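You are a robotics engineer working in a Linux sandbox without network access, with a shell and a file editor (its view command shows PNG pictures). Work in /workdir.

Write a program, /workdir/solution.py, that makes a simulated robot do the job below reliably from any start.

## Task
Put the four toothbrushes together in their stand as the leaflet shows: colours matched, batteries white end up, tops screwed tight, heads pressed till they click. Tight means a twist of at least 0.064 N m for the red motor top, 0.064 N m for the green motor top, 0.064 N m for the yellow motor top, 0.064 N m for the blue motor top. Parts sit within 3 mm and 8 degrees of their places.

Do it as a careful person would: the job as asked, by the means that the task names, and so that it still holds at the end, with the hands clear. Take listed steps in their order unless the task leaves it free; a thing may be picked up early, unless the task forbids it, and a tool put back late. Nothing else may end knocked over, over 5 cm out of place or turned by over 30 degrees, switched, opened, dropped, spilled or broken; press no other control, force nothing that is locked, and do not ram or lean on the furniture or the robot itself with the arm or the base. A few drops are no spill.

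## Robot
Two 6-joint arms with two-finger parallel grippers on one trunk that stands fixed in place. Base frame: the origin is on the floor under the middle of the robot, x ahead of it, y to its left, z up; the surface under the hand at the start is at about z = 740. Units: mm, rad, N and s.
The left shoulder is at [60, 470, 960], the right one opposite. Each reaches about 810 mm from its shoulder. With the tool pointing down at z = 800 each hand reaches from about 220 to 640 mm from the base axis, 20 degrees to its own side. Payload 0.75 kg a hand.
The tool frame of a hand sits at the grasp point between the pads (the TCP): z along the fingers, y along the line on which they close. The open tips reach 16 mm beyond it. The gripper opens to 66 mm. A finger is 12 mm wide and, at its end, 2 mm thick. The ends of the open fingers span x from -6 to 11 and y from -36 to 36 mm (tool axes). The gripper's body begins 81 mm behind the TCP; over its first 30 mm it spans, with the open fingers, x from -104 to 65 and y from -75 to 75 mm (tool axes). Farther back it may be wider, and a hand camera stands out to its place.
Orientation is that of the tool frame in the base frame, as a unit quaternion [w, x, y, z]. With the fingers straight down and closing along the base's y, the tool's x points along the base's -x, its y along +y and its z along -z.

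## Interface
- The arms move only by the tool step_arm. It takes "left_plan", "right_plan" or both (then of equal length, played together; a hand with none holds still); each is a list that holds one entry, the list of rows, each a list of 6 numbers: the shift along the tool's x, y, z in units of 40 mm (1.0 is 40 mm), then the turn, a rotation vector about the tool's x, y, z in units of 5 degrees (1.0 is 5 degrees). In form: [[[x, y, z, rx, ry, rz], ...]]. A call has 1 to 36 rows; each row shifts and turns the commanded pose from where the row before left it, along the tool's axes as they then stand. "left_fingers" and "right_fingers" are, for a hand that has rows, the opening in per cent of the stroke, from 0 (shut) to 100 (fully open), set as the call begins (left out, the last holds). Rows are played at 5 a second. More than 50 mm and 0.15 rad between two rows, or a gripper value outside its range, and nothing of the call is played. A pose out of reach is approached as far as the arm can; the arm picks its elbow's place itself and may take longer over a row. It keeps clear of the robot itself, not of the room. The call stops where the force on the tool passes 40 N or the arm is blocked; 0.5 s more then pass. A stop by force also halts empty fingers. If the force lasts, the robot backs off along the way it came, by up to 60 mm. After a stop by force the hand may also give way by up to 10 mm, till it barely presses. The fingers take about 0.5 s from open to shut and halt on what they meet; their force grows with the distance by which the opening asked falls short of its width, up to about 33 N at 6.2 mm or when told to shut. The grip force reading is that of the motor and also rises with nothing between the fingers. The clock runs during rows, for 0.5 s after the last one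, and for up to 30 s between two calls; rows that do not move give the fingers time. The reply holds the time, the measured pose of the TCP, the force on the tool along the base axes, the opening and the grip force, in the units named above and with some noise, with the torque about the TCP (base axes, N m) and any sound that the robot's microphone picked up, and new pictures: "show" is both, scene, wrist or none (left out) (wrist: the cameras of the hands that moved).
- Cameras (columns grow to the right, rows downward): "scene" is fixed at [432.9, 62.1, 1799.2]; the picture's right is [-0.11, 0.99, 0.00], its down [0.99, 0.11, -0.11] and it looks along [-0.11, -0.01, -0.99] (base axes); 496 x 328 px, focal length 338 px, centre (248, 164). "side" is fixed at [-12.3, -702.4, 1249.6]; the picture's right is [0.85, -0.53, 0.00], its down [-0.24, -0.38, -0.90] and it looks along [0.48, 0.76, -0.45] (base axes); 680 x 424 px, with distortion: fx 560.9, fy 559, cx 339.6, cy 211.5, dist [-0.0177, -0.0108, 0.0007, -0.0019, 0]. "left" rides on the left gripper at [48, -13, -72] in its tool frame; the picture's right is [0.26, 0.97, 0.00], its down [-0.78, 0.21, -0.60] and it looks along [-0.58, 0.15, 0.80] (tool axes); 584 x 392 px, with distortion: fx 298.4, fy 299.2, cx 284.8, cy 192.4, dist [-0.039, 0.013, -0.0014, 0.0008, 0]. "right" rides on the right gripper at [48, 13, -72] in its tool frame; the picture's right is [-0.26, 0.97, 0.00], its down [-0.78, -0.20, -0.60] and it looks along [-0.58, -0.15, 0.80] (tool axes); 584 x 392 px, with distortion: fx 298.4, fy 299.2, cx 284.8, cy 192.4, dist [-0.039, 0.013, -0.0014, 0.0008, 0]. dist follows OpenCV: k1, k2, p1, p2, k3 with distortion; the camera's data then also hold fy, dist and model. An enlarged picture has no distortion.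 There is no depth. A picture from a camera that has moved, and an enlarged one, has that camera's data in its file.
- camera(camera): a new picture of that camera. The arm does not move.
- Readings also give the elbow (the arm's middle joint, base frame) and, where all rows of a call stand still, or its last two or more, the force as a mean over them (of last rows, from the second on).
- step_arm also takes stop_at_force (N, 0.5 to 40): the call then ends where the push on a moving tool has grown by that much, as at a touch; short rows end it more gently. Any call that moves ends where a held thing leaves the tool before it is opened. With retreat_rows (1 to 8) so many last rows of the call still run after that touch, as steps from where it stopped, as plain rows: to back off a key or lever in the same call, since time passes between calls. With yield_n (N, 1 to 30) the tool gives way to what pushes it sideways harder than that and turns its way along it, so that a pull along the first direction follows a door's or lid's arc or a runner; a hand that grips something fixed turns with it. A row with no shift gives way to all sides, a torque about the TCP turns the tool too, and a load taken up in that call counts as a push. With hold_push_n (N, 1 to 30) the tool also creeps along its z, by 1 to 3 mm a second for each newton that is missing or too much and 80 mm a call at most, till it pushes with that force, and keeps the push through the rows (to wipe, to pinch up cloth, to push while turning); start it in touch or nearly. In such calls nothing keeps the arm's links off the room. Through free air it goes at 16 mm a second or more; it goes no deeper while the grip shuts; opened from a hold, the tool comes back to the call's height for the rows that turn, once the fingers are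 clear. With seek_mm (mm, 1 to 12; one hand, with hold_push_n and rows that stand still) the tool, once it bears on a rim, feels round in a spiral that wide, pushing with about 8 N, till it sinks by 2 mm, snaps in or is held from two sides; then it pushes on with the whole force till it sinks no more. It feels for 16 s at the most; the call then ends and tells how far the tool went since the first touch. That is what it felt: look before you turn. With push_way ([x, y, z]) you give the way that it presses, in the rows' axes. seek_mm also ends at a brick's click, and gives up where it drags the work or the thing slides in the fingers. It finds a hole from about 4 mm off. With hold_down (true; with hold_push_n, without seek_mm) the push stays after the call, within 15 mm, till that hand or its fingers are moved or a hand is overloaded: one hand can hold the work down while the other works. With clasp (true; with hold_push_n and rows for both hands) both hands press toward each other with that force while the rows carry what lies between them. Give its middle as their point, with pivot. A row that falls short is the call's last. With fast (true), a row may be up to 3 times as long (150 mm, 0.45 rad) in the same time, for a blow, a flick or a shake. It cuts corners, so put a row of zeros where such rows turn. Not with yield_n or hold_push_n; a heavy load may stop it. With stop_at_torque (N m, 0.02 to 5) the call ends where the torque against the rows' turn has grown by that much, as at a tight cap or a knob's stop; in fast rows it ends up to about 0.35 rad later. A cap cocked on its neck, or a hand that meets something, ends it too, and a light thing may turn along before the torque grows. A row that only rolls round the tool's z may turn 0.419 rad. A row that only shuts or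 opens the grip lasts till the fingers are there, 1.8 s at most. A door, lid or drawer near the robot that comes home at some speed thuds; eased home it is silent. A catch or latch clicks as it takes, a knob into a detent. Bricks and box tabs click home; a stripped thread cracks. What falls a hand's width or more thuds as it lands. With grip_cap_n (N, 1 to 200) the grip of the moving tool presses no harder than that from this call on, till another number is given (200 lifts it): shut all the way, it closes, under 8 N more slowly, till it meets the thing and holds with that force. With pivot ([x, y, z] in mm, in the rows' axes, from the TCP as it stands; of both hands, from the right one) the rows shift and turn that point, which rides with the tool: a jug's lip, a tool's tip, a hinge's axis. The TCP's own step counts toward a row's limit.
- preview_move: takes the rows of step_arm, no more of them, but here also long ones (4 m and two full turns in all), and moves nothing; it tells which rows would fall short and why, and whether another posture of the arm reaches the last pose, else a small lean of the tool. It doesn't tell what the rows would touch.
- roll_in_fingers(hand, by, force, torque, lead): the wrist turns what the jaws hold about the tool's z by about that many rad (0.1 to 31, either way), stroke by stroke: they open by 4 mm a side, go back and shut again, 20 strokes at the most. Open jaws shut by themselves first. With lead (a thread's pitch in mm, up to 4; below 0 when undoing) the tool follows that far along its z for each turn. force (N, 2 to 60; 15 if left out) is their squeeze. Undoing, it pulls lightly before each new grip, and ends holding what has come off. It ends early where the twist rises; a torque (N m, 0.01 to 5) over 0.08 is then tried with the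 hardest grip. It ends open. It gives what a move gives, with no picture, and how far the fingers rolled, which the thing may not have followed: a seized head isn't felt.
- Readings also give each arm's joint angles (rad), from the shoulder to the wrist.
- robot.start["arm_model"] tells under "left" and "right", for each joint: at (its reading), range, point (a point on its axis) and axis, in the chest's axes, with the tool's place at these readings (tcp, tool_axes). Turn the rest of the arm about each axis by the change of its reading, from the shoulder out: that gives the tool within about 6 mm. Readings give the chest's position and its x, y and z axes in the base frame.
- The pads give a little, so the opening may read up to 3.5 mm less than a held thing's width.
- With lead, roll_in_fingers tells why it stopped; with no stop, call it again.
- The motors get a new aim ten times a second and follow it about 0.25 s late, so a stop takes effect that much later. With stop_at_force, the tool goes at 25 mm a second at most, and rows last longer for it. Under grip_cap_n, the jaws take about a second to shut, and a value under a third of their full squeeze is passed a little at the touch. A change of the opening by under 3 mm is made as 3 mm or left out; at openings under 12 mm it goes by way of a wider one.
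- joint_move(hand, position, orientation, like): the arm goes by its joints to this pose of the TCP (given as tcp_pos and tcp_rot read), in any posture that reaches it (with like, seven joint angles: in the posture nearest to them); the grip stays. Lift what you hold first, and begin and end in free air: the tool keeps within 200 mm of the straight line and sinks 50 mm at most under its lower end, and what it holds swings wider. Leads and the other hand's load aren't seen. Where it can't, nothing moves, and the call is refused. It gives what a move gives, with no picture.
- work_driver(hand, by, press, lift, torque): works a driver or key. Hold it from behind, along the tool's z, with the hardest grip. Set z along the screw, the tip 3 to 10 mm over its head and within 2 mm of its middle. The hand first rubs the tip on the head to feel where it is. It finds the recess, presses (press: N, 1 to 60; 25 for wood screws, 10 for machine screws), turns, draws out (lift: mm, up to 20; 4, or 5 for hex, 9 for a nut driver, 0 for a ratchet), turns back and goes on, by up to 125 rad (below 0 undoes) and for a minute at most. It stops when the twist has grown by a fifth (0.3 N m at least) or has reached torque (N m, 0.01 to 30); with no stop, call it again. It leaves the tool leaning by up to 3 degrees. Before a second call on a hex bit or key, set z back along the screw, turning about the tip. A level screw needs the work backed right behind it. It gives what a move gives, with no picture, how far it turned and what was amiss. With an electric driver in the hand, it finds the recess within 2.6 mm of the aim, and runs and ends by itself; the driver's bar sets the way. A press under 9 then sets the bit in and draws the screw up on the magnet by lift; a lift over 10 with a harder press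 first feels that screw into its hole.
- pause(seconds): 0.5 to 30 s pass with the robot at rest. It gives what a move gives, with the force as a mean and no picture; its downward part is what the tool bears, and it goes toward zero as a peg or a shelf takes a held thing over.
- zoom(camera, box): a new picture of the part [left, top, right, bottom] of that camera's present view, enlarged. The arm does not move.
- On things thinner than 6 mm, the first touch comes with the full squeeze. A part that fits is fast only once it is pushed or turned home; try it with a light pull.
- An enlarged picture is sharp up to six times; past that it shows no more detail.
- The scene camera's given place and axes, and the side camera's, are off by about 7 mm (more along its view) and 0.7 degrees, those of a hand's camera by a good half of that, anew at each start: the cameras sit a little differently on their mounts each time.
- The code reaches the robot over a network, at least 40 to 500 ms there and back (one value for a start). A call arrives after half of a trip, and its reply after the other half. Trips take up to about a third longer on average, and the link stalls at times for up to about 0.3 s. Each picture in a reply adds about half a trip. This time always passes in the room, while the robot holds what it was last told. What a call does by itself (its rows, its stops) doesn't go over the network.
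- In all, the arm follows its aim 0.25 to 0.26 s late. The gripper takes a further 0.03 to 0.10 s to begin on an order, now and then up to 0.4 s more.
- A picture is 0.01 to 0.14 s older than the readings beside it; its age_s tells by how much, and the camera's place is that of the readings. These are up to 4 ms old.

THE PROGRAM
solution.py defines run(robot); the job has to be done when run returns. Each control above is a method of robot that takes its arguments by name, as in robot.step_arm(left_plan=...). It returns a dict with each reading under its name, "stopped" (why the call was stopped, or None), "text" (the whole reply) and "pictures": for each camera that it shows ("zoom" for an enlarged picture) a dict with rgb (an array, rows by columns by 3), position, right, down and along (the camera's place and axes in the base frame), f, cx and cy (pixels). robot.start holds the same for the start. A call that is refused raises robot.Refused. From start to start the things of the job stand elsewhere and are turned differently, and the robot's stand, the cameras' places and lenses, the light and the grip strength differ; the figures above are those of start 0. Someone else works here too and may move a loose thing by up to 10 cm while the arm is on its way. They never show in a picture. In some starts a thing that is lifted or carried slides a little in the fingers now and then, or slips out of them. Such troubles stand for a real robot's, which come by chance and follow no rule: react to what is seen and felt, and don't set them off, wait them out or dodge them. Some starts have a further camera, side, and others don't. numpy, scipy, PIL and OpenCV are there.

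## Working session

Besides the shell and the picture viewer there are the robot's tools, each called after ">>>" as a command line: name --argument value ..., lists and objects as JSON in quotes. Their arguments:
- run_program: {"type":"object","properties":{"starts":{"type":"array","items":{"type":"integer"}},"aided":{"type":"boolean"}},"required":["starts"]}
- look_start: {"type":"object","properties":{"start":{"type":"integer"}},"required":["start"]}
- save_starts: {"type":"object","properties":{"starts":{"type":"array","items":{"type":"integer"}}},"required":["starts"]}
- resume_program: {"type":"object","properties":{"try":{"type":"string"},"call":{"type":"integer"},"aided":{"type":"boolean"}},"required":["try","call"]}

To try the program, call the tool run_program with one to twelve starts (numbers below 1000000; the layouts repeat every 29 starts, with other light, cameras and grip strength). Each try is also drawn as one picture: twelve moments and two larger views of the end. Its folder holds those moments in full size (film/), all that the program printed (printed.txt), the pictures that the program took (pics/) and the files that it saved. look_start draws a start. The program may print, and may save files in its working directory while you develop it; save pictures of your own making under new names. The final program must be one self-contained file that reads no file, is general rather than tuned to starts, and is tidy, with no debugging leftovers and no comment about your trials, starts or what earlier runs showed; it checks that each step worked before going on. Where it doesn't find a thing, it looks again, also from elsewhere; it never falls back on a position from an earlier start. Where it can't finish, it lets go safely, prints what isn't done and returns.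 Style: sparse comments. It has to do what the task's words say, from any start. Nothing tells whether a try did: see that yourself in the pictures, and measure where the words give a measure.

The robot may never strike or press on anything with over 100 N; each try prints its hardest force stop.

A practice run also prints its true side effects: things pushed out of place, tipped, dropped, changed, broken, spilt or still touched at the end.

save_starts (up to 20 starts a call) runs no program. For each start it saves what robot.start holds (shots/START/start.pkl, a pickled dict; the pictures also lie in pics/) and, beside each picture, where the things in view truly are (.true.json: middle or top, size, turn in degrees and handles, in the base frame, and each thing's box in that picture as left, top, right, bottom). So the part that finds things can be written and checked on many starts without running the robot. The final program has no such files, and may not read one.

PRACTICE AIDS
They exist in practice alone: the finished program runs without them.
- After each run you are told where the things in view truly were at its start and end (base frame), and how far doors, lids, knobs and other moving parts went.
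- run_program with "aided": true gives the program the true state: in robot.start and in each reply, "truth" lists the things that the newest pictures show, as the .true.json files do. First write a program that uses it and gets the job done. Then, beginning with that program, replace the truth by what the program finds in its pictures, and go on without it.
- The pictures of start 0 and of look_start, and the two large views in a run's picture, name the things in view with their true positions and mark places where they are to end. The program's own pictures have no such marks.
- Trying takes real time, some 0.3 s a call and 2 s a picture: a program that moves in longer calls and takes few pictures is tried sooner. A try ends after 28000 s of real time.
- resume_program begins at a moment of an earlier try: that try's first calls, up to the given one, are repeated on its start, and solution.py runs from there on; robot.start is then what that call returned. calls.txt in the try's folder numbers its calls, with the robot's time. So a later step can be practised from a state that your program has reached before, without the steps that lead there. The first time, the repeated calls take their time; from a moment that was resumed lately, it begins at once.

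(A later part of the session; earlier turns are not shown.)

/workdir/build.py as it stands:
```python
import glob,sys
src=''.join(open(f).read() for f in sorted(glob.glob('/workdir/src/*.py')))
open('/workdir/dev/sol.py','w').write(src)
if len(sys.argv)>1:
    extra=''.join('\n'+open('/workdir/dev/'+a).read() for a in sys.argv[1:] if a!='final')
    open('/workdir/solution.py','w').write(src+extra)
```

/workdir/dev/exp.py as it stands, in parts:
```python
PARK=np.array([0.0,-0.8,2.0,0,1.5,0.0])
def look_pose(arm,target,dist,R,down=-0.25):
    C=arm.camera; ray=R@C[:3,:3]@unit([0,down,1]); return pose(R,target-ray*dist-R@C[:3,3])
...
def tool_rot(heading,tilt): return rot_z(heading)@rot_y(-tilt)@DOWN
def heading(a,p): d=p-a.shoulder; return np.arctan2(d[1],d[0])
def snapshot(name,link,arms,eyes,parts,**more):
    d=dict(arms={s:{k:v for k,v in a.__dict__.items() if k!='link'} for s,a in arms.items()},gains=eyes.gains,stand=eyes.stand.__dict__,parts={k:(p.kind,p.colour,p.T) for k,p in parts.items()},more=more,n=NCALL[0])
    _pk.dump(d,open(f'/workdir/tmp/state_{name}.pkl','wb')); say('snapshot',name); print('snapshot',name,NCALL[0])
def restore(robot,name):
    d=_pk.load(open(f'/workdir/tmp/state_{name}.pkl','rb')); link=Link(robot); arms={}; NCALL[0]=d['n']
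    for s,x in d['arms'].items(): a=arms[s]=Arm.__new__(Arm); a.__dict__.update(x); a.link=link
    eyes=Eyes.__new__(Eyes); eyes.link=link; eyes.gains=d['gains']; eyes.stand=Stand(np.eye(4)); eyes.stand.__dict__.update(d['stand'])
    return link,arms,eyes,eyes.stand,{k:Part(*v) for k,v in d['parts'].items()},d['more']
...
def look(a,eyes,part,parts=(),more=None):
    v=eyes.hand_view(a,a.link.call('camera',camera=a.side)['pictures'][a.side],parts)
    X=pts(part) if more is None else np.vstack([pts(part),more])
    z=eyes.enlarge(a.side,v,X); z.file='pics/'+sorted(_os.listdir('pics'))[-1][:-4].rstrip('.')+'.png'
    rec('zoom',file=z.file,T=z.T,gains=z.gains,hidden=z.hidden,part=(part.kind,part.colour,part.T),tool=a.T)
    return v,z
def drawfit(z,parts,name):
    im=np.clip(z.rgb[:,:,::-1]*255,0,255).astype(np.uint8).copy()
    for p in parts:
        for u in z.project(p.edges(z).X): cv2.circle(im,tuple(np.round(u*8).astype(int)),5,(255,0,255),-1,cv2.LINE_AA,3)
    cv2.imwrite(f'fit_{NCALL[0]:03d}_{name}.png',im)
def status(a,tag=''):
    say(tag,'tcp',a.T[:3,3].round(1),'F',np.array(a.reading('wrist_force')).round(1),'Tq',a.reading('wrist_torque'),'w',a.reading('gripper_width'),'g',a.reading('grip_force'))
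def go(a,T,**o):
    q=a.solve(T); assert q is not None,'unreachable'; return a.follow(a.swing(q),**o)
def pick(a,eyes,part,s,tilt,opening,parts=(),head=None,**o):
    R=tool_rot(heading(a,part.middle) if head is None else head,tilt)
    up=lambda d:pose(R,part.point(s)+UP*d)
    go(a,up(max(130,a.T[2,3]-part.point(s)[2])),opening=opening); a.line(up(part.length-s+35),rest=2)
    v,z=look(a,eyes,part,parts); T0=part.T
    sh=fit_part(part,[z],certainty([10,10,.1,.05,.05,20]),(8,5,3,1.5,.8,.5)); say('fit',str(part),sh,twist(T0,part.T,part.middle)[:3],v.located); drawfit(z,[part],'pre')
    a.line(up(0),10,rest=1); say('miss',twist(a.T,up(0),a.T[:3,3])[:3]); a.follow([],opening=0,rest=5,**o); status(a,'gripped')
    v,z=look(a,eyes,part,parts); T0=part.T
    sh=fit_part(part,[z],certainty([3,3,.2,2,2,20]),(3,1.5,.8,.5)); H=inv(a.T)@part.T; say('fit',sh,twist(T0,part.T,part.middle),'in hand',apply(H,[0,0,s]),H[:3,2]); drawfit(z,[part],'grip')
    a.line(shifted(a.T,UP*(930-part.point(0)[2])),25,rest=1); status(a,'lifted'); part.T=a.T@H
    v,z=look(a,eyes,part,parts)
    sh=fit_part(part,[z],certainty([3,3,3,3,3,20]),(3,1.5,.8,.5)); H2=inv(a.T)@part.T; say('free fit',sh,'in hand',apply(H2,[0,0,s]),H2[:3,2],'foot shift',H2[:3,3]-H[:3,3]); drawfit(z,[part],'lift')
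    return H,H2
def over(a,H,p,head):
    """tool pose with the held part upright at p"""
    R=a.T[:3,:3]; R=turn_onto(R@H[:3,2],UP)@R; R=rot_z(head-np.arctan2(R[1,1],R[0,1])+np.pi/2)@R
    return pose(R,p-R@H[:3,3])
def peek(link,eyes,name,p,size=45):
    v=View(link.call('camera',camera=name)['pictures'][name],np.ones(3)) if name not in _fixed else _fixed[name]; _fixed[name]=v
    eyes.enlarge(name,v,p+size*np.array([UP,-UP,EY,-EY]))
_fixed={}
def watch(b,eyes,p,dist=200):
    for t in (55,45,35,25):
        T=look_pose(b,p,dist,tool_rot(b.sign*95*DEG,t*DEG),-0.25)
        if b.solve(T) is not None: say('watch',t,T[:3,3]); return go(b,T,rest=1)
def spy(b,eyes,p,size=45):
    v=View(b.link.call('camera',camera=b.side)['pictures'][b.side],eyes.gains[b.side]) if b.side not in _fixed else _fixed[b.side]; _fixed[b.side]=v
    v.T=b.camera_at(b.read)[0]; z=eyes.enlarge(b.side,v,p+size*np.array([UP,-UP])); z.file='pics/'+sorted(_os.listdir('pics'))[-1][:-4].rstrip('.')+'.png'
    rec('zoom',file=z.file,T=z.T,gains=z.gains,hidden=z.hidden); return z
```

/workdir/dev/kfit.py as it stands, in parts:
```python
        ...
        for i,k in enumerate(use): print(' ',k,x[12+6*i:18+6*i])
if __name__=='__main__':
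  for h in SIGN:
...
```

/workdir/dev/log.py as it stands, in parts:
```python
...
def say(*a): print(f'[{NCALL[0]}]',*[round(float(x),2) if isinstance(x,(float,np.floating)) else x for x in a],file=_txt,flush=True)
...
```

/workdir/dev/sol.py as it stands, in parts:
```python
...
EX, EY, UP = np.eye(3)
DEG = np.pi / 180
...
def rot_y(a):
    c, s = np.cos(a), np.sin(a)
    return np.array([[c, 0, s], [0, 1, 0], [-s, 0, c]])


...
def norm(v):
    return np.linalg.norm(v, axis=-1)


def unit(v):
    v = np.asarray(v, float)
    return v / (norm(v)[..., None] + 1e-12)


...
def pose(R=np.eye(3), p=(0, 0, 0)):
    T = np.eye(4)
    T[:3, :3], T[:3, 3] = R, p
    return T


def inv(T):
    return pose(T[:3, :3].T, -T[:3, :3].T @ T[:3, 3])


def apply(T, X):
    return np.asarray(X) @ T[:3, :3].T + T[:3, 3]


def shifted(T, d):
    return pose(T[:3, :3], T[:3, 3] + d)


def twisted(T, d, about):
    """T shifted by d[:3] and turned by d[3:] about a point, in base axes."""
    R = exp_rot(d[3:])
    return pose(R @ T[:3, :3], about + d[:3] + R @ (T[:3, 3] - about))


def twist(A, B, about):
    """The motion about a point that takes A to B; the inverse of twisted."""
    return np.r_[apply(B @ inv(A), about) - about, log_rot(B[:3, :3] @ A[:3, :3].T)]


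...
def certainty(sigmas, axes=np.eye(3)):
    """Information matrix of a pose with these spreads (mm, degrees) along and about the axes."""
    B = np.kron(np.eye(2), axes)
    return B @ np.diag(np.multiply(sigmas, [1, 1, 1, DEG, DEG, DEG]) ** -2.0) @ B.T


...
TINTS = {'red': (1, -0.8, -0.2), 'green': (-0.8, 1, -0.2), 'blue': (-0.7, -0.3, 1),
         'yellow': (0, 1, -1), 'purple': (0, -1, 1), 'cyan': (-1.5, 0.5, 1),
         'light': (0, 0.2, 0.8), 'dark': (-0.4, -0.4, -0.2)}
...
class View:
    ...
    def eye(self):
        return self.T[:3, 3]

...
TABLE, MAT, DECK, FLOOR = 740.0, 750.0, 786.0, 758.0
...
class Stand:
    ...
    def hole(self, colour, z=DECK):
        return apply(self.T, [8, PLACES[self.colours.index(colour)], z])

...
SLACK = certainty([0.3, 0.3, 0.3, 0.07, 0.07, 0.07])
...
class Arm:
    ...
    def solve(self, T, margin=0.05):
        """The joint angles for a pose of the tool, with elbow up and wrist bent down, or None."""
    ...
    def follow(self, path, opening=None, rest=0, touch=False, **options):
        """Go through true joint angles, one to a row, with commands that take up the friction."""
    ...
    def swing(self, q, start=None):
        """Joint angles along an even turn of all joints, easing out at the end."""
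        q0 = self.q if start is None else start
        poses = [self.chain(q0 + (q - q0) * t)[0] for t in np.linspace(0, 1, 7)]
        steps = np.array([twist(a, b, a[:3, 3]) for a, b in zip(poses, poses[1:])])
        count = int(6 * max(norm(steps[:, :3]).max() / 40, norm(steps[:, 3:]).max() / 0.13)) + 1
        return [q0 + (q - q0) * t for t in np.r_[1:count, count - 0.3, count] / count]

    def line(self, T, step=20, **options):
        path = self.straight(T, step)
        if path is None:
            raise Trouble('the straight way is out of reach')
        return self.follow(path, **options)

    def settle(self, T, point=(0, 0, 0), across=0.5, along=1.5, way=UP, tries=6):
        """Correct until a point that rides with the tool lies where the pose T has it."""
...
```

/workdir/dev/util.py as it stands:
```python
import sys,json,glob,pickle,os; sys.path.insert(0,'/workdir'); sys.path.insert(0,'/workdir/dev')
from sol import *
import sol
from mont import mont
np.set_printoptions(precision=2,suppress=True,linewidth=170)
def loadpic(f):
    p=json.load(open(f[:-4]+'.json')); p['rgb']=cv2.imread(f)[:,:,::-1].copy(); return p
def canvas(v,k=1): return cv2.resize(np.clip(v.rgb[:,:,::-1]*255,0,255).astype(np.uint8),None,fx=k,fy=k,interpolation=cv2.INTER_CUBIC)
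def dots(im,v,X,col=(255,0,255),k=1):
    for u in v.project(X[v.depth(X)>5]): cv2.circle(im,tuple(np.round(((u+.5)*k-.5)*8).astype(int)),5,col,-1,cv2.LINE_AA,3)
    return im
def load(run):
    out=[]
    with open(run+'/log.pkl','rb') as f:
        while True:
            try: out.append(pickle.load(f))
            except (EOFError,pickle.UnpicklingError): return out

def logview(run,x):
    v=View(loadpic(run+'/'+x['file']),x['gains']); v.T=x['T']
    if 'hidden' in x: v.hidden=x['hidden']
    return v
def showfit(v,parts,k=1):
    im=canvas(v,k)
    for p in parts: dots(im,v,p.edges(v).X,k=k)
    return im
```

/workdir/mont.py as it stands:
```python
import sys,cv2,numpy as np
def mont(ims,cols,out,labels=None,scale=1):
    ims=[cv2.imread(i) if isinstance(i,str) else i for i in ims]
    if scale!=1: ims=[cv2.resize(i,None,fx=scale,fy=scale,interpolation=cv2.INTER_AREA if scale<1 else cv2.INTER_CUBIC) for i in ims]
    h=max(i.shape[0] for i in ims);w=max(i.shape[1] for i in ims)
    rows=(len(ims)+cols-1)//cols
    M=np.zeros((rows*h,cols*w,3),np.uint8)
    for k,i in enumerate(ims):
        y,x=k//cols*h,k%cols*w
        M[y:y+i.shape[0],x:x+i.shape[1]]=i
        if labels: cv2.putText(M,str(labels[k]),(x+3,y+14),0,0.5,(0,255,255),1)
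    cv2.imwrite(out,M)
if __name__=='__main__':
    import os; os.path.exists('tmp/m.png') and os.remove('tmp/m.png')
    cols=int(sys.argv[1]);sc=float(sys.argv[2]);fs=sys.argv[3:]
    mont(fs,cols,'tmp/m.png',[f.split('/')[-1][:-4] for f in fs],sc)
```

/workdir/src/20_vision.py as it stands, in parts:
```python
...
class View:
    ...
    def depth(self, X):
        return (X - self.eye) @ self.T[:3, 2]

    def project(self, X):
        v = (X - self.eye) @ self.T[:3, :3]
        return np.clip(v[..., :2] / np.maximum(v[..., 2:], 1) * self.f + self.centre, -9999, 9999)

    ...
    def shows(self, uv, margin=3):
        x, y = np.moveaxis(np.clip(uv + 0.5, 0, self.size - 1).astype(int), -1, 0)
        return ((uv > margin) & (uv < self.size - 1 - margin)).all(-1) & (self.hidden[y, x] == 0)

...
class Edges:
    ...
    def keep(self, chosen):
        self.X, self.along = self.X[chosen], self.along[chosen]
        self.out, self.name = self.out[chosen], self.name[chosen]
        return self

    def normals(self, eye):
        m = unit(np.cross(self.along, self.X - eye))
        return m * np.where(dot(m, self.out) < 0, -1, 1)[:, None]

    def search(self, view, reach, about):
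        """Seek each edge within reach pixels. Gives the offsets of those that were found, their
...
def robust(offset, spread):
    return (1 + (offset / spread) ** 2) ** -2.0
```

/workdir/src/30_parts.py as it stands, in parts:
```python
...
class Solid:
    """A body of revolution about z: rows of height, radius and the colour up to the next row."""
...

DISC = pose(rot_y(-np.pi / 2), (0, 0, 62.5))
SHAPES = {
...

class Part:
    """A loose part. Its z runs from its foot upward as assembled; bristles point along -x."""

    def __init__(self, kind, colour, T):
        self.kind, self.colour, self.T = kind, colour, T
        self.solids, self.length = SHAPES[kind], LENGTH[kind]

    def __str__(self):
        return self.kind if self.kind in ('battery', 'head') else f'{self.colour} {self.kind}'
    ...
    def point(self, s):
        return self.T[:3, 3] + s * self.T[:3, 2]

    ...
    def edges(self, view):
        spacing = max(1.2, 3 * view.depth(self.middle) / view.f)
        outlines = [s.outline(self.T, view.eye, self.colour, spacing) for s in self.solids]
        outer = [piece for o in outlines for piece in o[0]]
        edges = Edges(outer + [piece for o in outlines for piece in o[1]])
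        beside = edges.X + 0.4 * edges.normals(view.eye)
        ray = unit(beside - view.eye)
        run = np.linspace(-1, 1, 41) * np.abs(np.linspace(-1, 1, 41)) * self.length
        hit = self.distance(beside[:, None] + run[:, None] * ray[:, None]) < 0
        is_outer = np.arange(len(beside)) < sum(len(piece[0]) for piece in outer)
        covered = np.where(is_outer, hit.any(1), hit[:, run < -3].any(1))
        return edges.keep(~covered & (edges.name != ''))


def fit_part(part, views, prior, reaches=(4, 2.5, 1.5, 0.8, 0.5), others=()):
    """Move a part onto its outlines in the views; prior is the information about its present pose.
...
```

View /workdir/tmp/m.png

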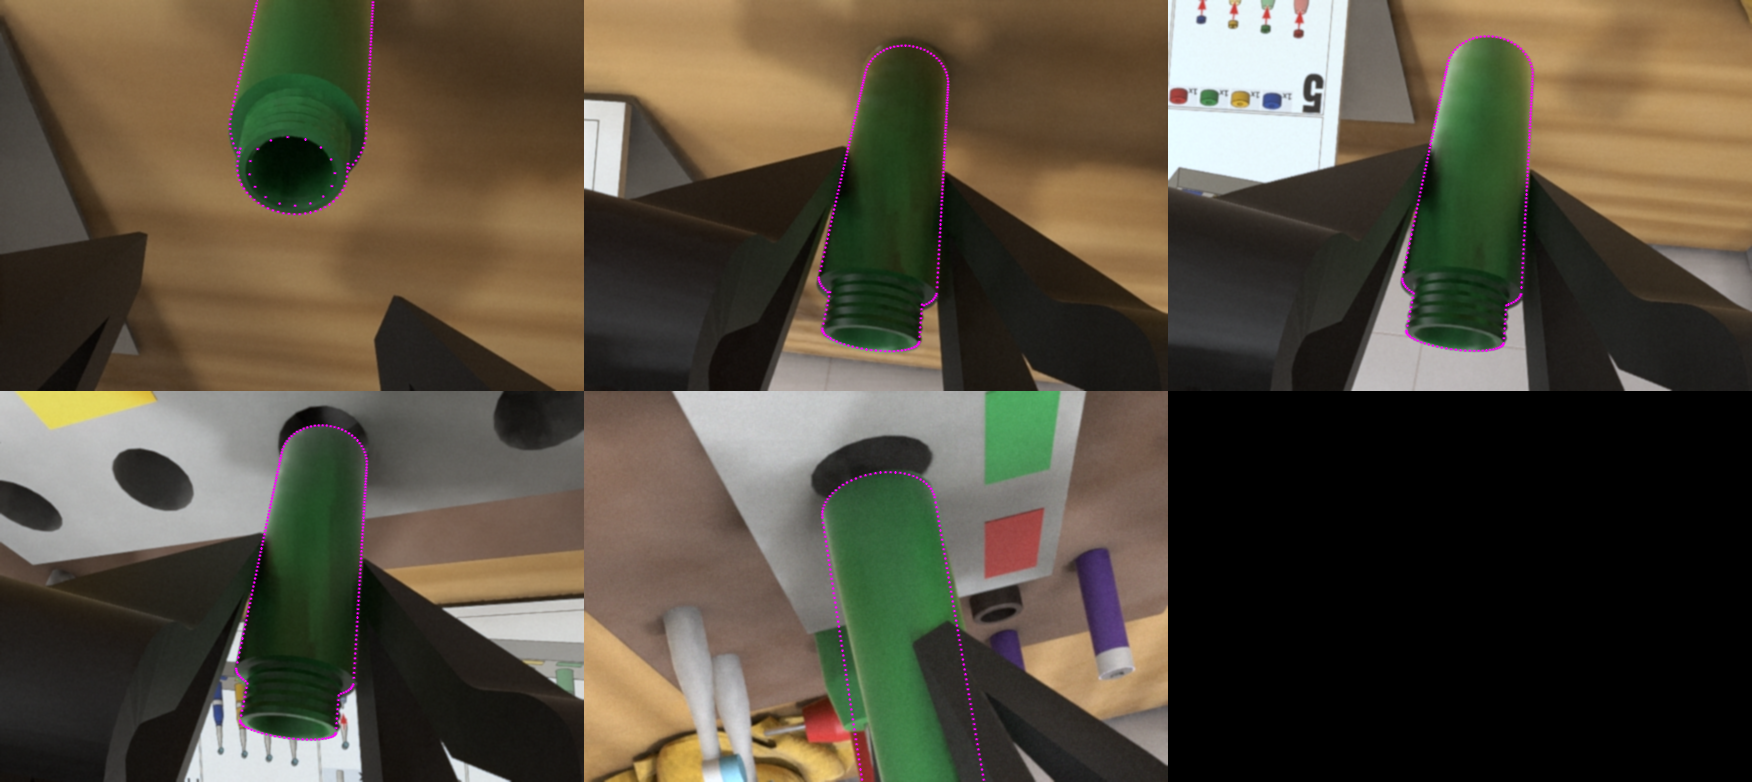

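```bash
cd /workdir && cat >> dev/exp.py <<'E'
def views(a,eyes,part,parts,dist=190,zmin=865,dirs=((0,35),(-65,25),(65,25),(0,-10))):
    for h,t in dirs:
        for d in range(dist,400,15):
            T=look_pose(a,part.middle,d,tool_rot(heading(a,part.middle)*0.5+h*DEG,t*DEG),-0.2)
            if T[2,3]>zmin: break
        if a.solve(T) is None: say('no view',h,t); continue
        go(a,T,rest=2); v,z=look(a,eyes,part,parts); say('view',str(part),v.located)
E
cat > dev/e3.py <<'E'
def run(robot):
    link,arms,eyes,st,parts,m=restore(robot,'a'); a,b=arms['left'],arms['right']; H=m['H']
    foot=lambda:apply(inv(st.T)@a.T,H[:3,3])
    T0=a.T
    for off in ([1.5,0,0],[0,-2.5,0]):
        a.line(shifted(T0,np.array(off)),3,rest=1); a.settle(shifted(T0,np.array(off)),H[:3,3]); say('from',foot())
        a.line(shifted(a.T,-12*UP),4,touch=True,stop_at_force=10,rest=2); status(a,'down'); say(foot())
        if off[0]: a.line(T0,10)
    r=a.follow([],rest=3,hold_push_n=6,seek_mm=4,push_way=(a.T[:3,:3].T@-UP).tolist()); status(a,'seek'); say(foot(),r['time_s'])
    a.follow([],opening=40,rest=3); status(a,'open'); a.line(shifted(a.T,80*UP))
    b.follow(b.swing(PARK))
    h=parts['handle']; h.T=pose(p=st.hole('green',FLOOR))
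    parts['ring2']=Part('ring','red',pose(p=apply(st.T,[329-425.5,187-58,750])))
    for k in ('handle','battery','top','ring2','head'): views(a,eyes,parts[k],[h])
    snapshot('b',link,arms,eyes,parts)
E
python3 build.py log.py exp.py e3.py
```

```text
(no output)
```

>>> resume_program --try "010_start5" --call 40

```text
start 5: the program ran to its end; ended at 226 s after 77 calls; force stops 0; side effects: none; picture: runs/011_start5/film.png
truly, at the start (base frame, mm): red brush handle middle [455.0, 293.0, 790.0], turned -90.0 degrees; purple battery middle [390.0, 351.0, 775.0], turned 71.0 degrees; red name ring middle [329.0, 187.0, 754.0], turned 79.0 degrees; green brush handle middle [584.0, 336.0, 780.0], turned 56.0 degrees; purple battery middle [355.0, 275.0, 775.0], turned -173.0 degrees; green name ring middle [290.0, 342.0, 744.0], turned 89.0 degrees; yellow brush handle middle [568.0, -181.0, 780.0], turned -109.0 degrees; purple battery middle [338.0, -2.0, 775.0], turned -130.0 degrees; yellow name ring middle [413.0, -185.0, 754.0], turned -3.0 degrees; blue brush handle middle [594.0, -229.0, 780.0], turned 161.0 degrees; purple battery middle [421.0, -230.0, 775.0], turned 78.0 degrees; blue name ring middle [398.0, -278.0, 744.0], turned -32.0 degrees; red motor top middle [486.0, 422.0, 753.0], turned 89.0 degrees; white brush head middle [513.0, 233.0, 784.0], turned -90.0 degrees; green motor top middle [455.0, 233.0, 790.0], turned -90.0 degrees; white brush head middle [513.0, 293.0, 784.0], turned -90.0 degrees
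truly, at the end (base frame, mm): red brush handle middle [455.0, 293.0, 790.0], turned -90.0 degrees; purple battery middle [390.0, 351.0, 775.0], turned 71.0 degrees; red name ring middle [329.0, 187.0, 754.0], turned 79.0 degrees; green brush handle middle [433.0, 89.0, 798.0], turned 42.0 degrees; purple battery middle [355.0, 275.0, 775.0], turned -173.0 degrees; green name ring middle [290.0, 342.0, 744.0], turned 89.0 degrees; yellow brush handle middle [568.0, -181.0, 780.0], turned -109.0 degrees; purple battery middle [338.0, -2.0, 775.0], turned -130.0 degrees; yellow name ring middle [413.0, -185.0, 754.0], turned -3.0 degrees; blue brush handle middle [594.0, -229.0, 780.0], turned 161.0 degrees; purple battery middle [421.0, -230.0, 775.0], turned 78.0 degrees; blue name ring middle [398.0, -278.0, 744.0], turned -32.0 degrees; red motor top middle [486.0, 422.0, 753.0], turned 89.0 degrees; white brush head middle [514.0, 233.0, 784.0], turned -90.0 degrees; green motor top middle [455.0, 233.0, 790.0], turned -90.0 degrees; white brush head middle [514.0, 293.0, 784.0], turned -90.0 degrees
snapshot b 117
```

```bash
cd /workdir && cut -c1-330 runs/011_start5/log.txt; tail -2 runs/011_start5/calls.txt; cat > tmp/t3.py <<'E'
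import sys; sys.path.insert(0,'/workdir/dev')
from util import *
run=sys.argv[1]
L=[x for x in load(run) if x['kind']=='zoom']
mont([run+'/'+x['file'] for x in L],5,'tmp/m.png',list(range(len(L))),0.65)
E
python3 tmp/t3.py runs/011_start5
```

```text
[47] from [ 10.39  30.47 793.42]
[48] down tcp [439.5  85.4 840.1] F [-1.6  2.7  7.5] Tq [0.02, -0.02, 0.0] w 24.8 g 23.2
[48] [ 11.41  29.28 785.49]
[52] from [  7.49  28.67 791.15]
[53]    > step_arm ["stopped in row 6 (left hand): the force on the tool changed by as much as was asked; the commanded pose now lies on the row's line, as far along as the tool got"] stopped in row 6 (left hand): the force on the tool changed by as much as was asked; the commanded pose now lies on the row's line, as far along a
[53] down tcp [437.7  85.  839.4] F [-1.5 -0.4  4.2] Tq [0.14, 0.07, 0.0] w 24.8 g 23.9
[53] [  9.22  29.06 784.72]
[54]    > step_arm ['the left tool went since the first touch: [-0.7, 0.9, -20.2]', 'stopped in row 3 (left hand): it sank and bears again, or is held from two sides; the commanded pose is now the measured one'] stopped in row 3 (left hand): it sank and bears again, or is held from two sides; the commanded pose is now the measur
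[54] seek tcp [439.2  84.6 820. ] F [-3.5  3.3  4.4] Tq [-0.01, -0.13, -0.06] w 24.8 g 23.0
[54] [ 11.42  28.02 765.42] 124.7
[55] open tcp [439.   84.7 819.9] F [ 0.7 -0.7  0.6] Tq [0.1, 0.05, -0.03] w 39.6 g 0.0
[60] view green handle True
[63] view green handle True
[66] view green handle True
[69] view green handle True
[72] view battery False
[75] view battery True
[78] view battery True
[81] view battery False
[84] view green top True
[87] view green top True
[90] view green top True
[93] view green top True
[96] view red ring True
[99] view red ring True
[102] view red ring False
[105] view red ring True
[108] view head True
[111] view head False
[114] view head False
[117] view head False
[117] snapshot b
116 225.2 s camera
117 225.5 s zoom
```

View /workdir/tmp/m.png

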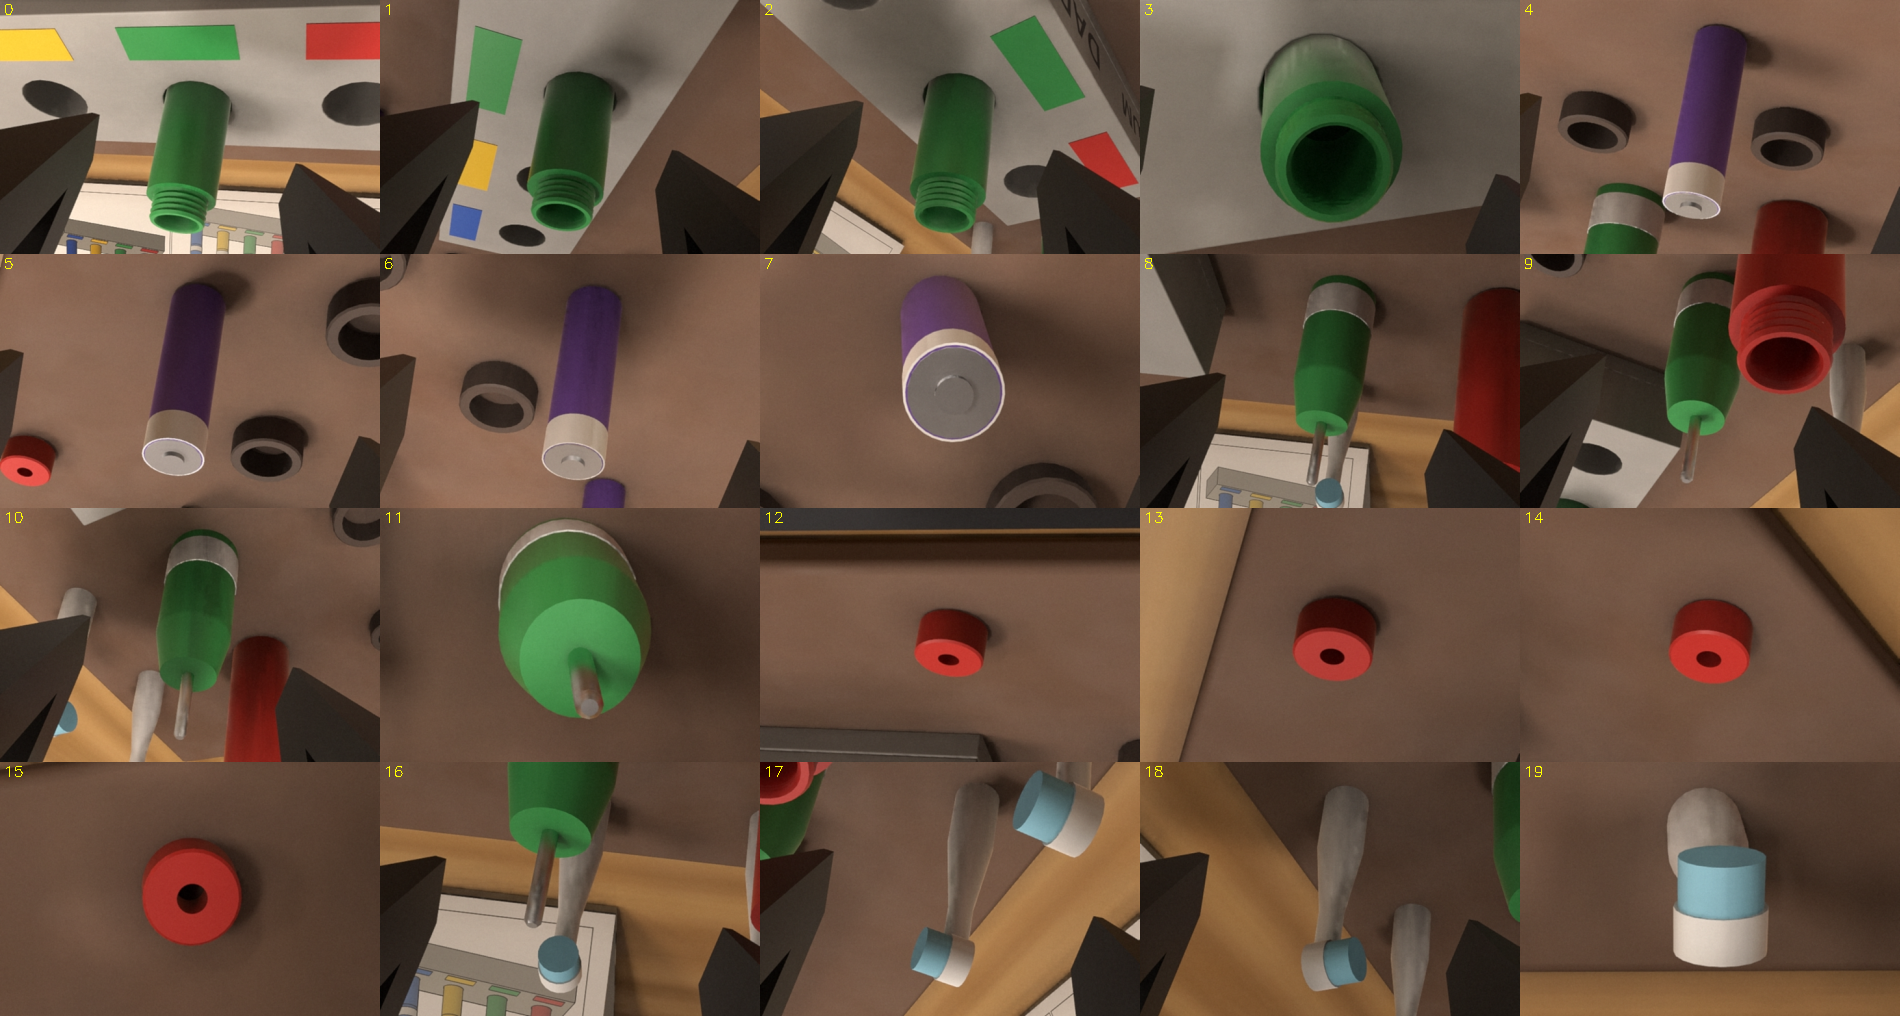

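```bash
cd /workdir && cat > dev/shape.py <<'E'
import sys; sys.path.insert(0,'/workdir/dev')
from util import *
MOD={
'handle':(dict(r=12.5,s1=68,rn=10,L=80,rb=7.8),lambda p:[Solid([(0,p['r'],'own'),(p['s1'],p['r'],'own'),(p['s1'],p['rn'],'own'),(p['L'],p['rn'])],bore=[(p['L'],p['rb'],1)])]),
'battery':(dict(r=7,s1=41,rw=7.2,L=49),lambda p:[Solid([(0,p['r'],'own'),(p['s1'],p['r'],'light'),(p['L'],p['rw'])])]),
'top':(dict(r=12.5,s1=2.5,s2=13,s3=35,s4=55,r4=9,rs=2,L=80,rw=12.7),lambda p:[Solid([(0,p['r'],'own'),(p['s1'],p['rw'],'light'),(p['s2'],p['rw'],'own'),(p['s3'],p['r'],'own'),(p['s4'],p['r4'],'own'),(p['s4'],p['rs'],'metal'),(p['L'],p['rs'])])]),
'ring':(dict(r=8.5,L=8.5,rb=2.5),lambda p:[Solid([(0,p['r'],'own'),(p['L'],p['r'])],bore=[(p['L'],p['rb'],1)])]),
'head':(dict(r0=6.3,s1=14,r1=6.8,s2=30,r2=5,s3=44,r3=3.3,r4=3.4,h=62.5,d0=-4,d1=3,d2=10,rd=6.8,rc=6.2),lambda p:[Solid([(0,p['r0'],'light'),(p['s1'],p['r1'],'light'),(p['s2'],p['r2'],'light'),(p['s3'],p['r3'],'light'),(57,p['r4'])]),Solid([(p['d0'],p['rd'],'light'),(p['d1'],p['rd'],'light'),(p['d1'],p['rc'],'cyan'),(p['d2'],p['rc'])],pose(rot_y(-np.pi/2),(0,0,p['h'])))])}
def measure(v,edges,reach):
    """measured pixels"""
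    edges.keep(v.shows(v.project(edges.X),4))
    X=edges.X.copy(); m=edges.normals(v.eye)
    off,J,c=edges.search(v,reach,np.zeros(3))
    mm=J[:,:3]; k=[np.argmin(norm(np.c_[m,np.cross(X,m)]/100-j/norm(j[:3])/100)) for j in J]
    return X[k],off,J[:,:3]
def verts(solids): 
    out=[]
    for s in solids: out.append(np.vstack([np.c_[s.s,s.r]]+[[b[:2]] for b in s.bore or ()]))
    return out
def shapefit(kind,part,views,others=()):
    p,f=MOD[kind]; p=dict(p); p0=dict(p); names=list(p); T0=[v.T for v in views]
    for reach in (4,2,1,.6,.5,.4,.4):
        part.solids=f(p); V=verts(part.solids); dV=[[a-b for a,b in zip(verts(f({**p,n:p[n]+1})),V)] for n in names]
        N=len(names)+6+6*len(views); A=np.zeros((N,N)); b=np.zeros(N); n=len(names); res=[]
        A[:n,:n]=np.eye(n)/(1.5**2 if reach<3 else .01); b[:n]=[(p0[k]-p[k])/1.5**2 for k in names]
        A[n:n+6,n:n+6]=certainty([20,20,.01,.01 if kind!='handle' else 1,.01 if kind!='handle' else 1,5])
        for i,v in enumerate(views):
            px=max(2,reach*v.f/v.depth(part.middle)); X,off,m=measure(v,part.edges(v),px)
            J=np.zeros((len(X),N))
            for j,x in enumerate(X):
                best=(9,)
                for si,so in enumerate(part.solids):
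                    T=part.T@so.T; l=apply(inv(T),x); q=np.array([l[2],np.hypot(*l[:2])]); rad=T[:3,:3]@unit([l[0],l[1],0]); ns=len(so.s)
                    for k in range(len(V[si])):
                        k2=k+1 if k+1<ns else k; d=V[si][k2]-V[si][k]; t=np.clip((q-V[si][k])@d/(d@d+1e-9),0,1); e=norm(V[si][k]+t*d-q)
                        if e<best[0]: best=(e,si,k,k2,t,rad,T[:3,2])
                _,si,k,k2,t,rad,ax=best
                for a in range(n): ds,dr=(1-t)*dV[a][si][k]+t*dV[a][si][k2]; J[j,a]=m[j]@(ds*ax+dr*rad)
                if si==1: J[j,names.index('h')]=m[j]@part.axis
            J[:,n:n+6]=np.c_[m,np.cross(X-part.middle,m)]
            sl=slice(n+6+6*i,n+12+6*i); J[:,sl]=-np.c_[m,np.cross(X-v.eye,m)]
            w=robust(off,px/2)*2; A+=J.T@(J*w[:,None]); b+=J.T@(w*off); A[sl,sl]+=SLACK; b[sl]+=SLACK@twist(v.T,T0[i],v.eye); res.append(np.median(np.abs(off)))
        d=np.linalg.solve(A,b)
        for a,k in enumerate(names): p[k]+=d[a]
        part.T=twisted(part.T,d[n:n+6],part.middle)
        for i,v in enumerate(views): v.T=twisted(v.T,d[n+6+6*i:n+12+6*i],v.eye)
    sd=np.sqrt(np.diag(np.linalg.inv(A)))
    print(kind,' '.join(f'{k}={p[k]:.2f}({s:.2f})' for k,s in zip(names,sd)),np.round(res,2),[twist(a,v.T,v.eye)[:3].round(1).tolist() for a,v in zip(T0,views)],part.T[:3,3])
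    part.solids=f(p)
sol.TINTS['metal']=(0,-1,1)
if __name__=='__main__':
    run='runs/011_start5'; L=[x for x in load(run) if x['kind']=='zoom']; ims=[]
    for i in range(5):
        xs=L[4*i:4*i+4]; vs=[logview(run,x) for x in xs]; part=Part(*xs[0]['part'])
        fit_part(part,vs,certainty([10,10,.01,.01,.01,10]),(6,4,2,1))
        shapefit(part.kind,part,vs); ims+=[showfit(v,[part])[:,150:450] for v in vs]
    mont(ims,7,'tmp/m.png',None,0.9)
E
python3 dev/shape.py
```

```text
handle r=12.83(0.02) s1=70.41(0.15) rn=9.86(0.03) L=80.02(0.14) rb=8.29(0.03) [0.58 0.28 0.28 1.04] [[-0.1, 0.3, 0.1], [0.3, -0.1, -0.1], [-0.3, -0.2, 0.3], [0.2, -0.0, -0.4]] [438.89  85.64 758.01]
battery r=7.04(0.01) s1=40.60(0.05) rw=7.28(0.02) L=48.97(0.05) [0.23 0.32 0.17 0.35] [[0.3, 0.7, -0.3], [-0.3, 0.2, -0.0], [-0.7, -0.3, 0.1], [0.7, -0.6, -0.2]] [357.86 270.79 750.  ]
top r=12.95(0.02) s1=3.91(0.06) s2=16.78(0.06) s3=40.04(0.17) s4=56.35(0.07) r4=9.40(0.03) rs=1.90(0.04) L=79.46(0.16) rw=13.31(0.02) [0.24 0.42 0.27 0.34] [[-0.6, 0.2, 0.4], [0.4, -0.3, -0.5], [-0.1, 0.1, -0.3], [0.2, -0.0, 0.0]] [459.25 230.35 750.01]
ring r=8.39(0.01) L=8.95(0.04) rb=2.61(0.02) [0.39 0.45 0.37 0.35] [[-0.1, 0.2, -0.1], [0.0, 0.0, -0.0], [-0.1, -0.2, 0.1], [0.2, 0.0, -0.3]] [333.76 182.94 750.  ]
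head r0=7.02(0.02) s1=19.38(0.31) r1=7.07(0.02) s2=29.81(1.43) r2=5.71(0.20) s3=43.64(0.50) r3=3.76(0.06) r4=3.66(0.10) h=61.99(0.08) d0=-3.43(0.04) d1=2.94(0.04) d2=10.09(0.04) rd=6.65(0.02) rc=6.07(0.02) [0.4  0.13 0.17 0.2 ] [[-0.1, 0.1, -0.4], [0.2, -0.1, 0.0], [-0.4, -0.1, -0.2], [0.3, 0.1, 0.2]] [518.95 231.04 750.  ]
```

View /workdir/tmp/m.png

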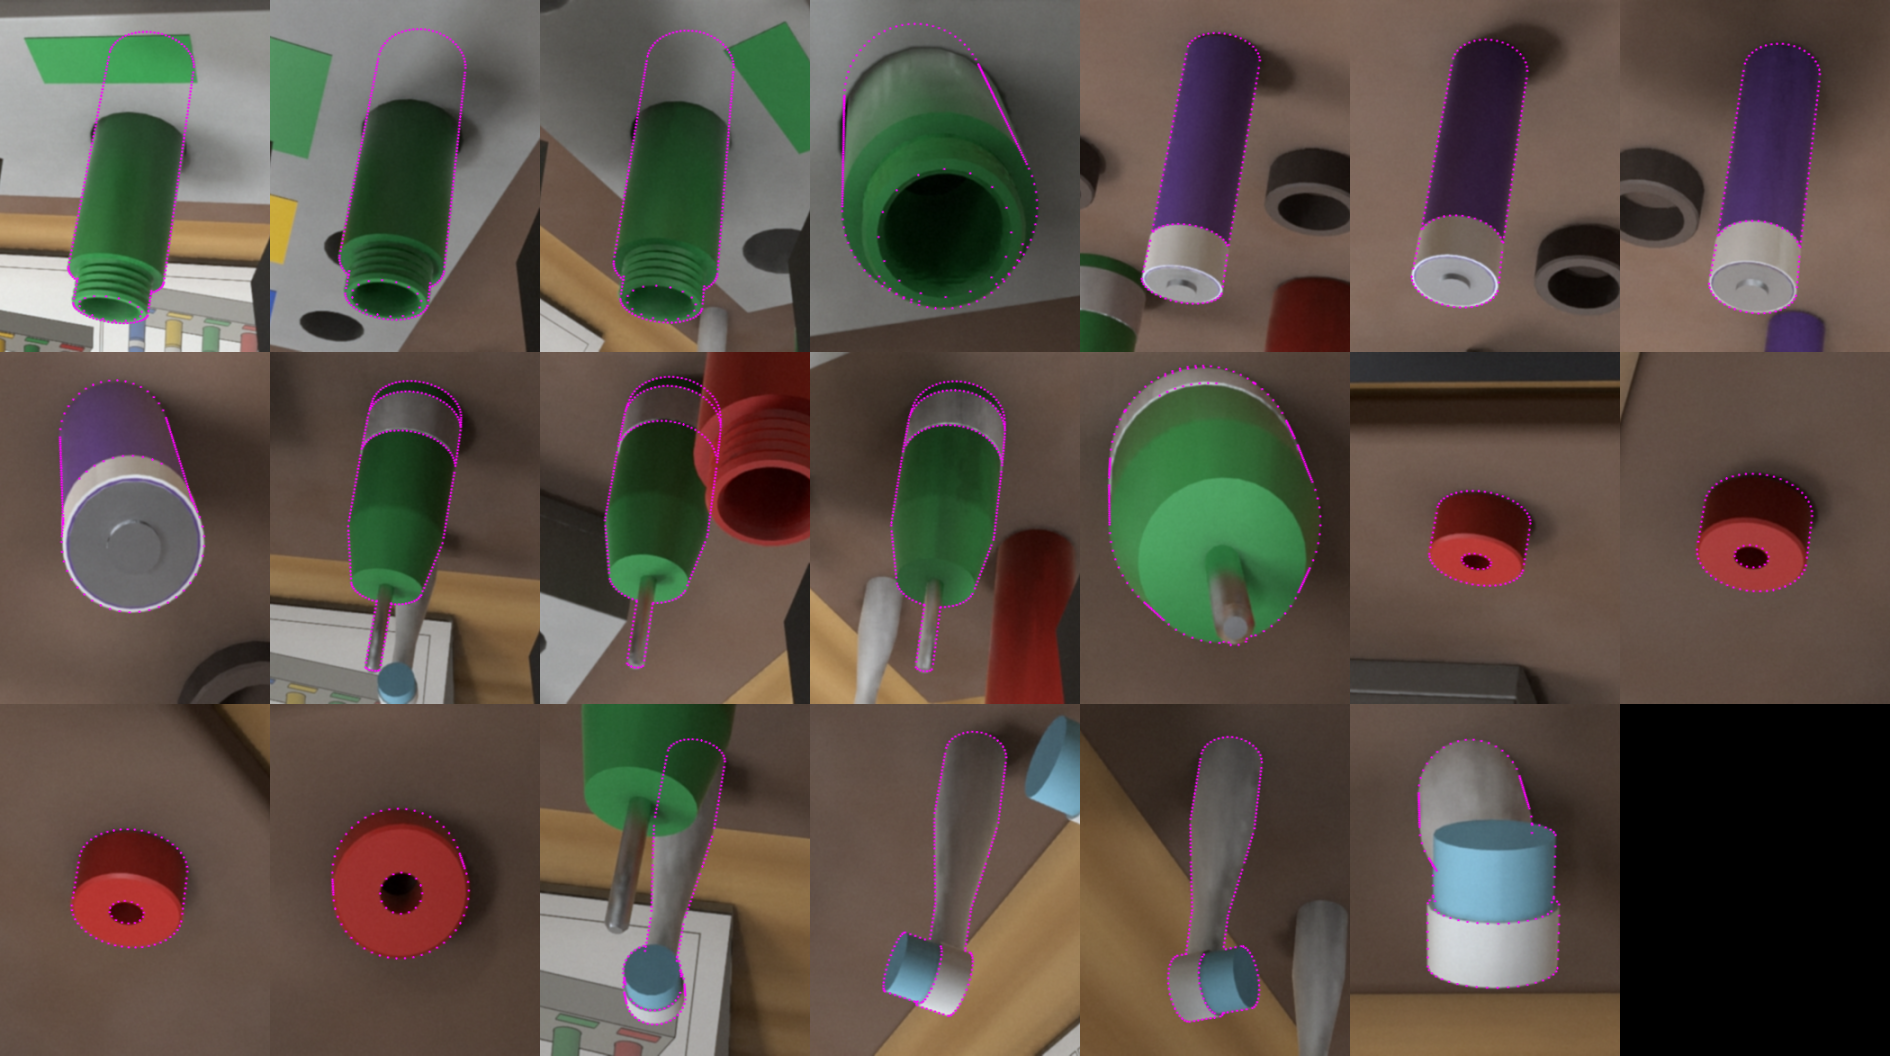

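```bash
cd /workdir && python3 - <<'E'
s=open('/workdir/src/30_parts.py').read()
a=s.index("DISC = pose"); b=s.index("class Part:")
s=s[:a]+'''DISC = pose(rot_y(-np.pi / 2), (0, 0, 62))
SHAPES = {
    'handle': [Solid([(0, 12.87, 'own'), (70, 12.87, 'own'), (70, 10, 'own'), (80, 9.8)],
                     bore=[(80, 8.15, 1)])],
    'battery': [Solid([(0, 7, 'own'), (40.6, 7.08, 'light'), (40.7, 7.27, 'light'), (49, 7.27)])],
    'top': [Solid([(0, 12.95, 'own'), (4, 13.15, 'light'), (10, 13.3, 'light'), (16.8, 13.2, 'own'),
                   (18, 12.95, 'own'), (40, 12.95, 'own'), (56.2, 9.4, 'own'), (56.2, 2, ''), (80, 2)])],
    'ring': [Solid([(0, 8.4, 'own'), (8.8, 8.4)], bore=[(0, 2.6, -1), (8.8, 2.6, 1)])],
    'head': [Solid([(0, 7, 'light'), (19.5, 7.05, 'light'), (44, 3.7, 'light'), (57, 3.6)]),
             Solid([(-3.4, 6.65, 'light'), (3, 6.6, 'cyan'), (3.1, 6.05, 'cyan'), (10, 6.05)], DISC)]}
LENGTH = {'handle': 80, 'battery': 50, 'top': 80, 'ring': 8.8, 'head': 69}


'''+s[b:]
s=s.replace("        self.solids, self.length = SHAPES[kind], LENGTH[kind]\n","        self.solids, self.length = SHAPES[kind], LENGTH[kind]\n        self.covered = -np.inf\n")
s=s.replace("return edges.keep(~covered & (edges.name != ''))","return edges.keep(~covered & (edges.name != '') & (edges.X[:, 2] > self.covered))")
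open('/workdir/src/30_parts.py','w').write(s)
s=open('/workdir/dev/exp.py').read()
a=s.index("def pick("); b=s.index("def over(")
s=s[:a]+'''def pick(a,eyes,part,s,tilt,opening,parts=(),head=None,**o):
    R=tool_rot(heading(a,part.middle) if head is None else head,tilt)
    up=lambda d,back=0:pose(R,part.point(s)+UP*d-back*R[:,2])
    T=up(25,part.length-s+25)
    if a.T[2,3]<950: a.line(shifted(a.T,UP*(950-a.T[2,3])),30)
    go(a,shifted(T,UP*(950-T[2,3])),opening=opening); a.line(T,rest=2)
    v,z=look(a,eyes,part,parts); T0=part.T
    sh=fit_part(part,[z],certainty([10,10,.1,.05,.05,20]),(8,5,3,1.5,.8,.5)); say('fit',str(part),sh,twist(T0,part.T,part.middle)[:3],v.located); drawfit(z,[part],'pre')
    a.line(up(part.length-s+25),10); a.line(up(0),10,rest=1); say('miss',twist(a.T,up(0),a.T[:3,3])[:3]); a.follow([],opening=0,rest=5,**o); status(a,'gripped')
    v,z=look(a,eyes,part,parts); T0=part.T
    sh=fit_part(part,[z],certainty([3,3,.2,2,2,20]),(3,1.5,.8,.5)); H=inv(a.T)@part.T; say('fit',sh,twist(T0,part.T,part.middle),'in hand',apply(H,[0,0,s]),H[:3,2]); drawfit(z,[part],'grip')
    a.line(shifted(a.T,UP*(935-part.point(0)[2])),25,rest=1); status(a,'lifted'); part.T=a.T@H
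    v,z=look(a,eyes,part,parts)
    sh=fit_part(part,[z],certainty([3,3,3,3,3,20]),(3,1.5,.8,.5)); H2=inv(a.T)@part.T; say('free fit',sh,'in hand',apply(H2,[0,0,s]),H2[:3,2],'foot shift',H2[:3,3]-H[:3,3]); drawfit(z,[part],'lift')
    return H,H2
def hover(a,b,eyes,part,H,below,s,gap,head,parts):
    """bring the held part's foot gap above point s of the part below; measure both; settle"""
    T=over(a,H,below.point(s)+UP*(gap+8),head); go(a,shifted(T,UP*max(0,935-below.point(s)[2]-gap-8))); a.line(T,12,rest=2); part.T=a.T@H
    v,z=look(a,eyes,part,list(parts)+[part],below.point(s-25)+np.array([EX,-EX,EY,-EY])*18)
    z2=spy(b,eyes,below.point(s),40)
    T0=below.T; sh=fit_part(part,[z],certainty([1,1,1,2,2,20]),(2,1,.5),[below]); H=inv(a.T)@part.T; sh2=fit_part(below,[z],certainty([1,1,.05,.5,.5,20]),(2,1,.5),[part])
    say('hover',v.located,sh,H[:3,3],sh2,twist(T0,below.T,below.point(s))[:3]); drawfit(z,[part,below],'hover'); drawfit(z2,[part,below],'spy')
    T=over(a,H,below.point(s)+UP*gap,head); a.line(T,4,rest=1); say('settle',a.settle(T,H[:3,3],across=.4)); return H
'''+s[b:]
open('/workdir/dev/exp.py','w').write(s)
E
cat > dev/e4.py <<'E'
def run(robot):
    link,arms,eyes,st,parts,m=restore(robot,'b'); a,b=arms['left'],arms['right']
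    h=parts['handle']; h.covered=DECK+2; h.T=pose(p=[438.89,85.64,758]); bat=parts['battery']; top=parts['top']
    watch(b,eyes,st.hole('green',850),230)
    foot=lambda:apply(inv(h.T)@a.T,H[:3,3])
    H,H2=pick(a,eyes,bat,43,20*DEG,35,[h])
    H=hover(a,b,eyes,bat,H2,h,80,3,-35*DEG,[h])
    for k in range(3):
        a.line(shifted(a.T,-8*UP),4,touch=True,stop_at_force=10,rest=2); status(a,'down'); say(foot())
    spy(b,eyes,h.point(90)); a.follow([],opening=30,rest=3); spy(b,eyes,h.point(90)); a.line(shifted(a.T,40*UP),rest=2); look(a,eyes,h,[h])
    H,H2=pick(a,eyes,top,30,15*DEG,45,[h])
    H=hover(a,b,eyes,top,H2,h,80,4,-35*DEG,[h])
    snapshot('c',link,arms,eyes,parts,H=H)
    for k in range(3):
        a.line(shifted(a.T,-5*UP),3,touch=True,stop_at_force=10,rest=2); status(a,'down'); say(foot())
    spy(b,eyes,h.point(90))
    snapshot('d',link,arms,eyes,parts,H=H)
E
python3 build.py log.py exp.py e4.py
```

```text
(no output)
```

>>> resume_program --try "011_start5" --call 117

```text
start 5: the program crashed; ended at 239 s after 7 calls; force stops 0; side effects: none; picture: runs/012_start5/film.png
truly, at the start (base frame, mm): red brush handle middle [455.0, 293.0, 790.0], turned -90.0 degrees; purple battery middle [390.0, 351.0, 775.0], turned 71.0 degrees; red name ring middle [329.0, 187.0, 754.0], turned 79.0 degrees; green brush handle middle [584.0, 336.0, 780.0], turned 56.0 degrees; purple battery middle [355.0, 275.0, 775.0], turned -173.0 degrees; green name ring middle [290.0, 342.0, 744.0], turned 89.0 degrees; yellow brush handle middle [568.0, -181.0, 780.0], turned -109.0 degrees; purple battery middle [338.0, -2.0, 775.0], turned -130.0 degrees; yellow name ring middle [413.0, -185.0, 754.0], turned -3.0 degrees; blue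 brush handle middle [594.0, -229.0, 780.0], turned 161.0 degrees; purple battery middle [421.0, -230.0, 775.0], turned 78.0 degrees; blue name ring middle [398.0, -278.0, 744.0], turned -32.0 degrees; red motor top middle [486.0, 422.0, 753.0], turned 89.0 degrees; white brush head middle [513.0, 233.0, 784.0], turned -90.0 degrees; green motor top middle [455.0, 233.0, 790.0], turned -90.0 degrees; white brush head middle [513.0, 293.0, 784.0], turned -90.0 degrees
truly, at the end (base frame, mm): red brush handle middle [455.0, 293.0, 790.0], turned -90.0 degrees; purple battery middle [390.0, 351.0, 775.0], turned 71.0 degrees; red name ring middle [329.0, 187.0, 754.0], turned 79.0 degrees; green brush handle middle [433.0, 89.0, 798.0], turned 42.0 degrees; purple battery middle [355.0, 275.0, 775.0], turned -173.0 degrees; green name ring middle [290.0, 342.0, 744.0], turned 89.0 degrees; yellow brush handle middle [568.0, -181.0, 780.0], turned -109.0 degrees; purple battery middle [338.0, -2.0, 775.0], turned -130.0 degrees; yellow name ring middle [413.0, -185.0, 754.0], turned -3.0 degrees; blue brush handle middle [594.0, -229.0, 780.0], turned 161.0 degrees; purple battery middle [421.0, -230.0, 775.0], turned 78.0 degrees; blue name ring middle [398.0, -278.0, 744.0], turned -32.0 degrees; red motor top middle [486.0, 422.0, 753.0], turned 89.0 degrees; white brush head middle [514.0, 233.0, 784.0], turned -90.0 degrees; green motor top middle [455.0, 233.0, 790.0], turned -90.0 degrees; white brush head middle [514.0, 293.0, 784.0], turned -90.0 degrees
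Traceback (most recent call last):
  File "solution.py", line 974, in run
    H,H2=pick(a,eyes,bat,43,20*DEG,35,[h])
         ~~~~^^^^^^^^^^^^^^^^^^^^^^^^^^^^^
  File "solution.py", line 930, in pick
    a.line(up(part.length-s+25),10); a.line(up(0),10,rest=1); say('miss',twist(a.T,up(0),a.T[:3,3])[:3]); a.follow([],opening=0,rest=5,**o); status(a,'gripped')
                                     ~~~~~~^^^^^^^^^^^^^^^^^
  File "solution.py", line 771, in line
    raise Trouble('the straight way is out of reach')
<run_path>.Trouble: the straight way is out of reach
```

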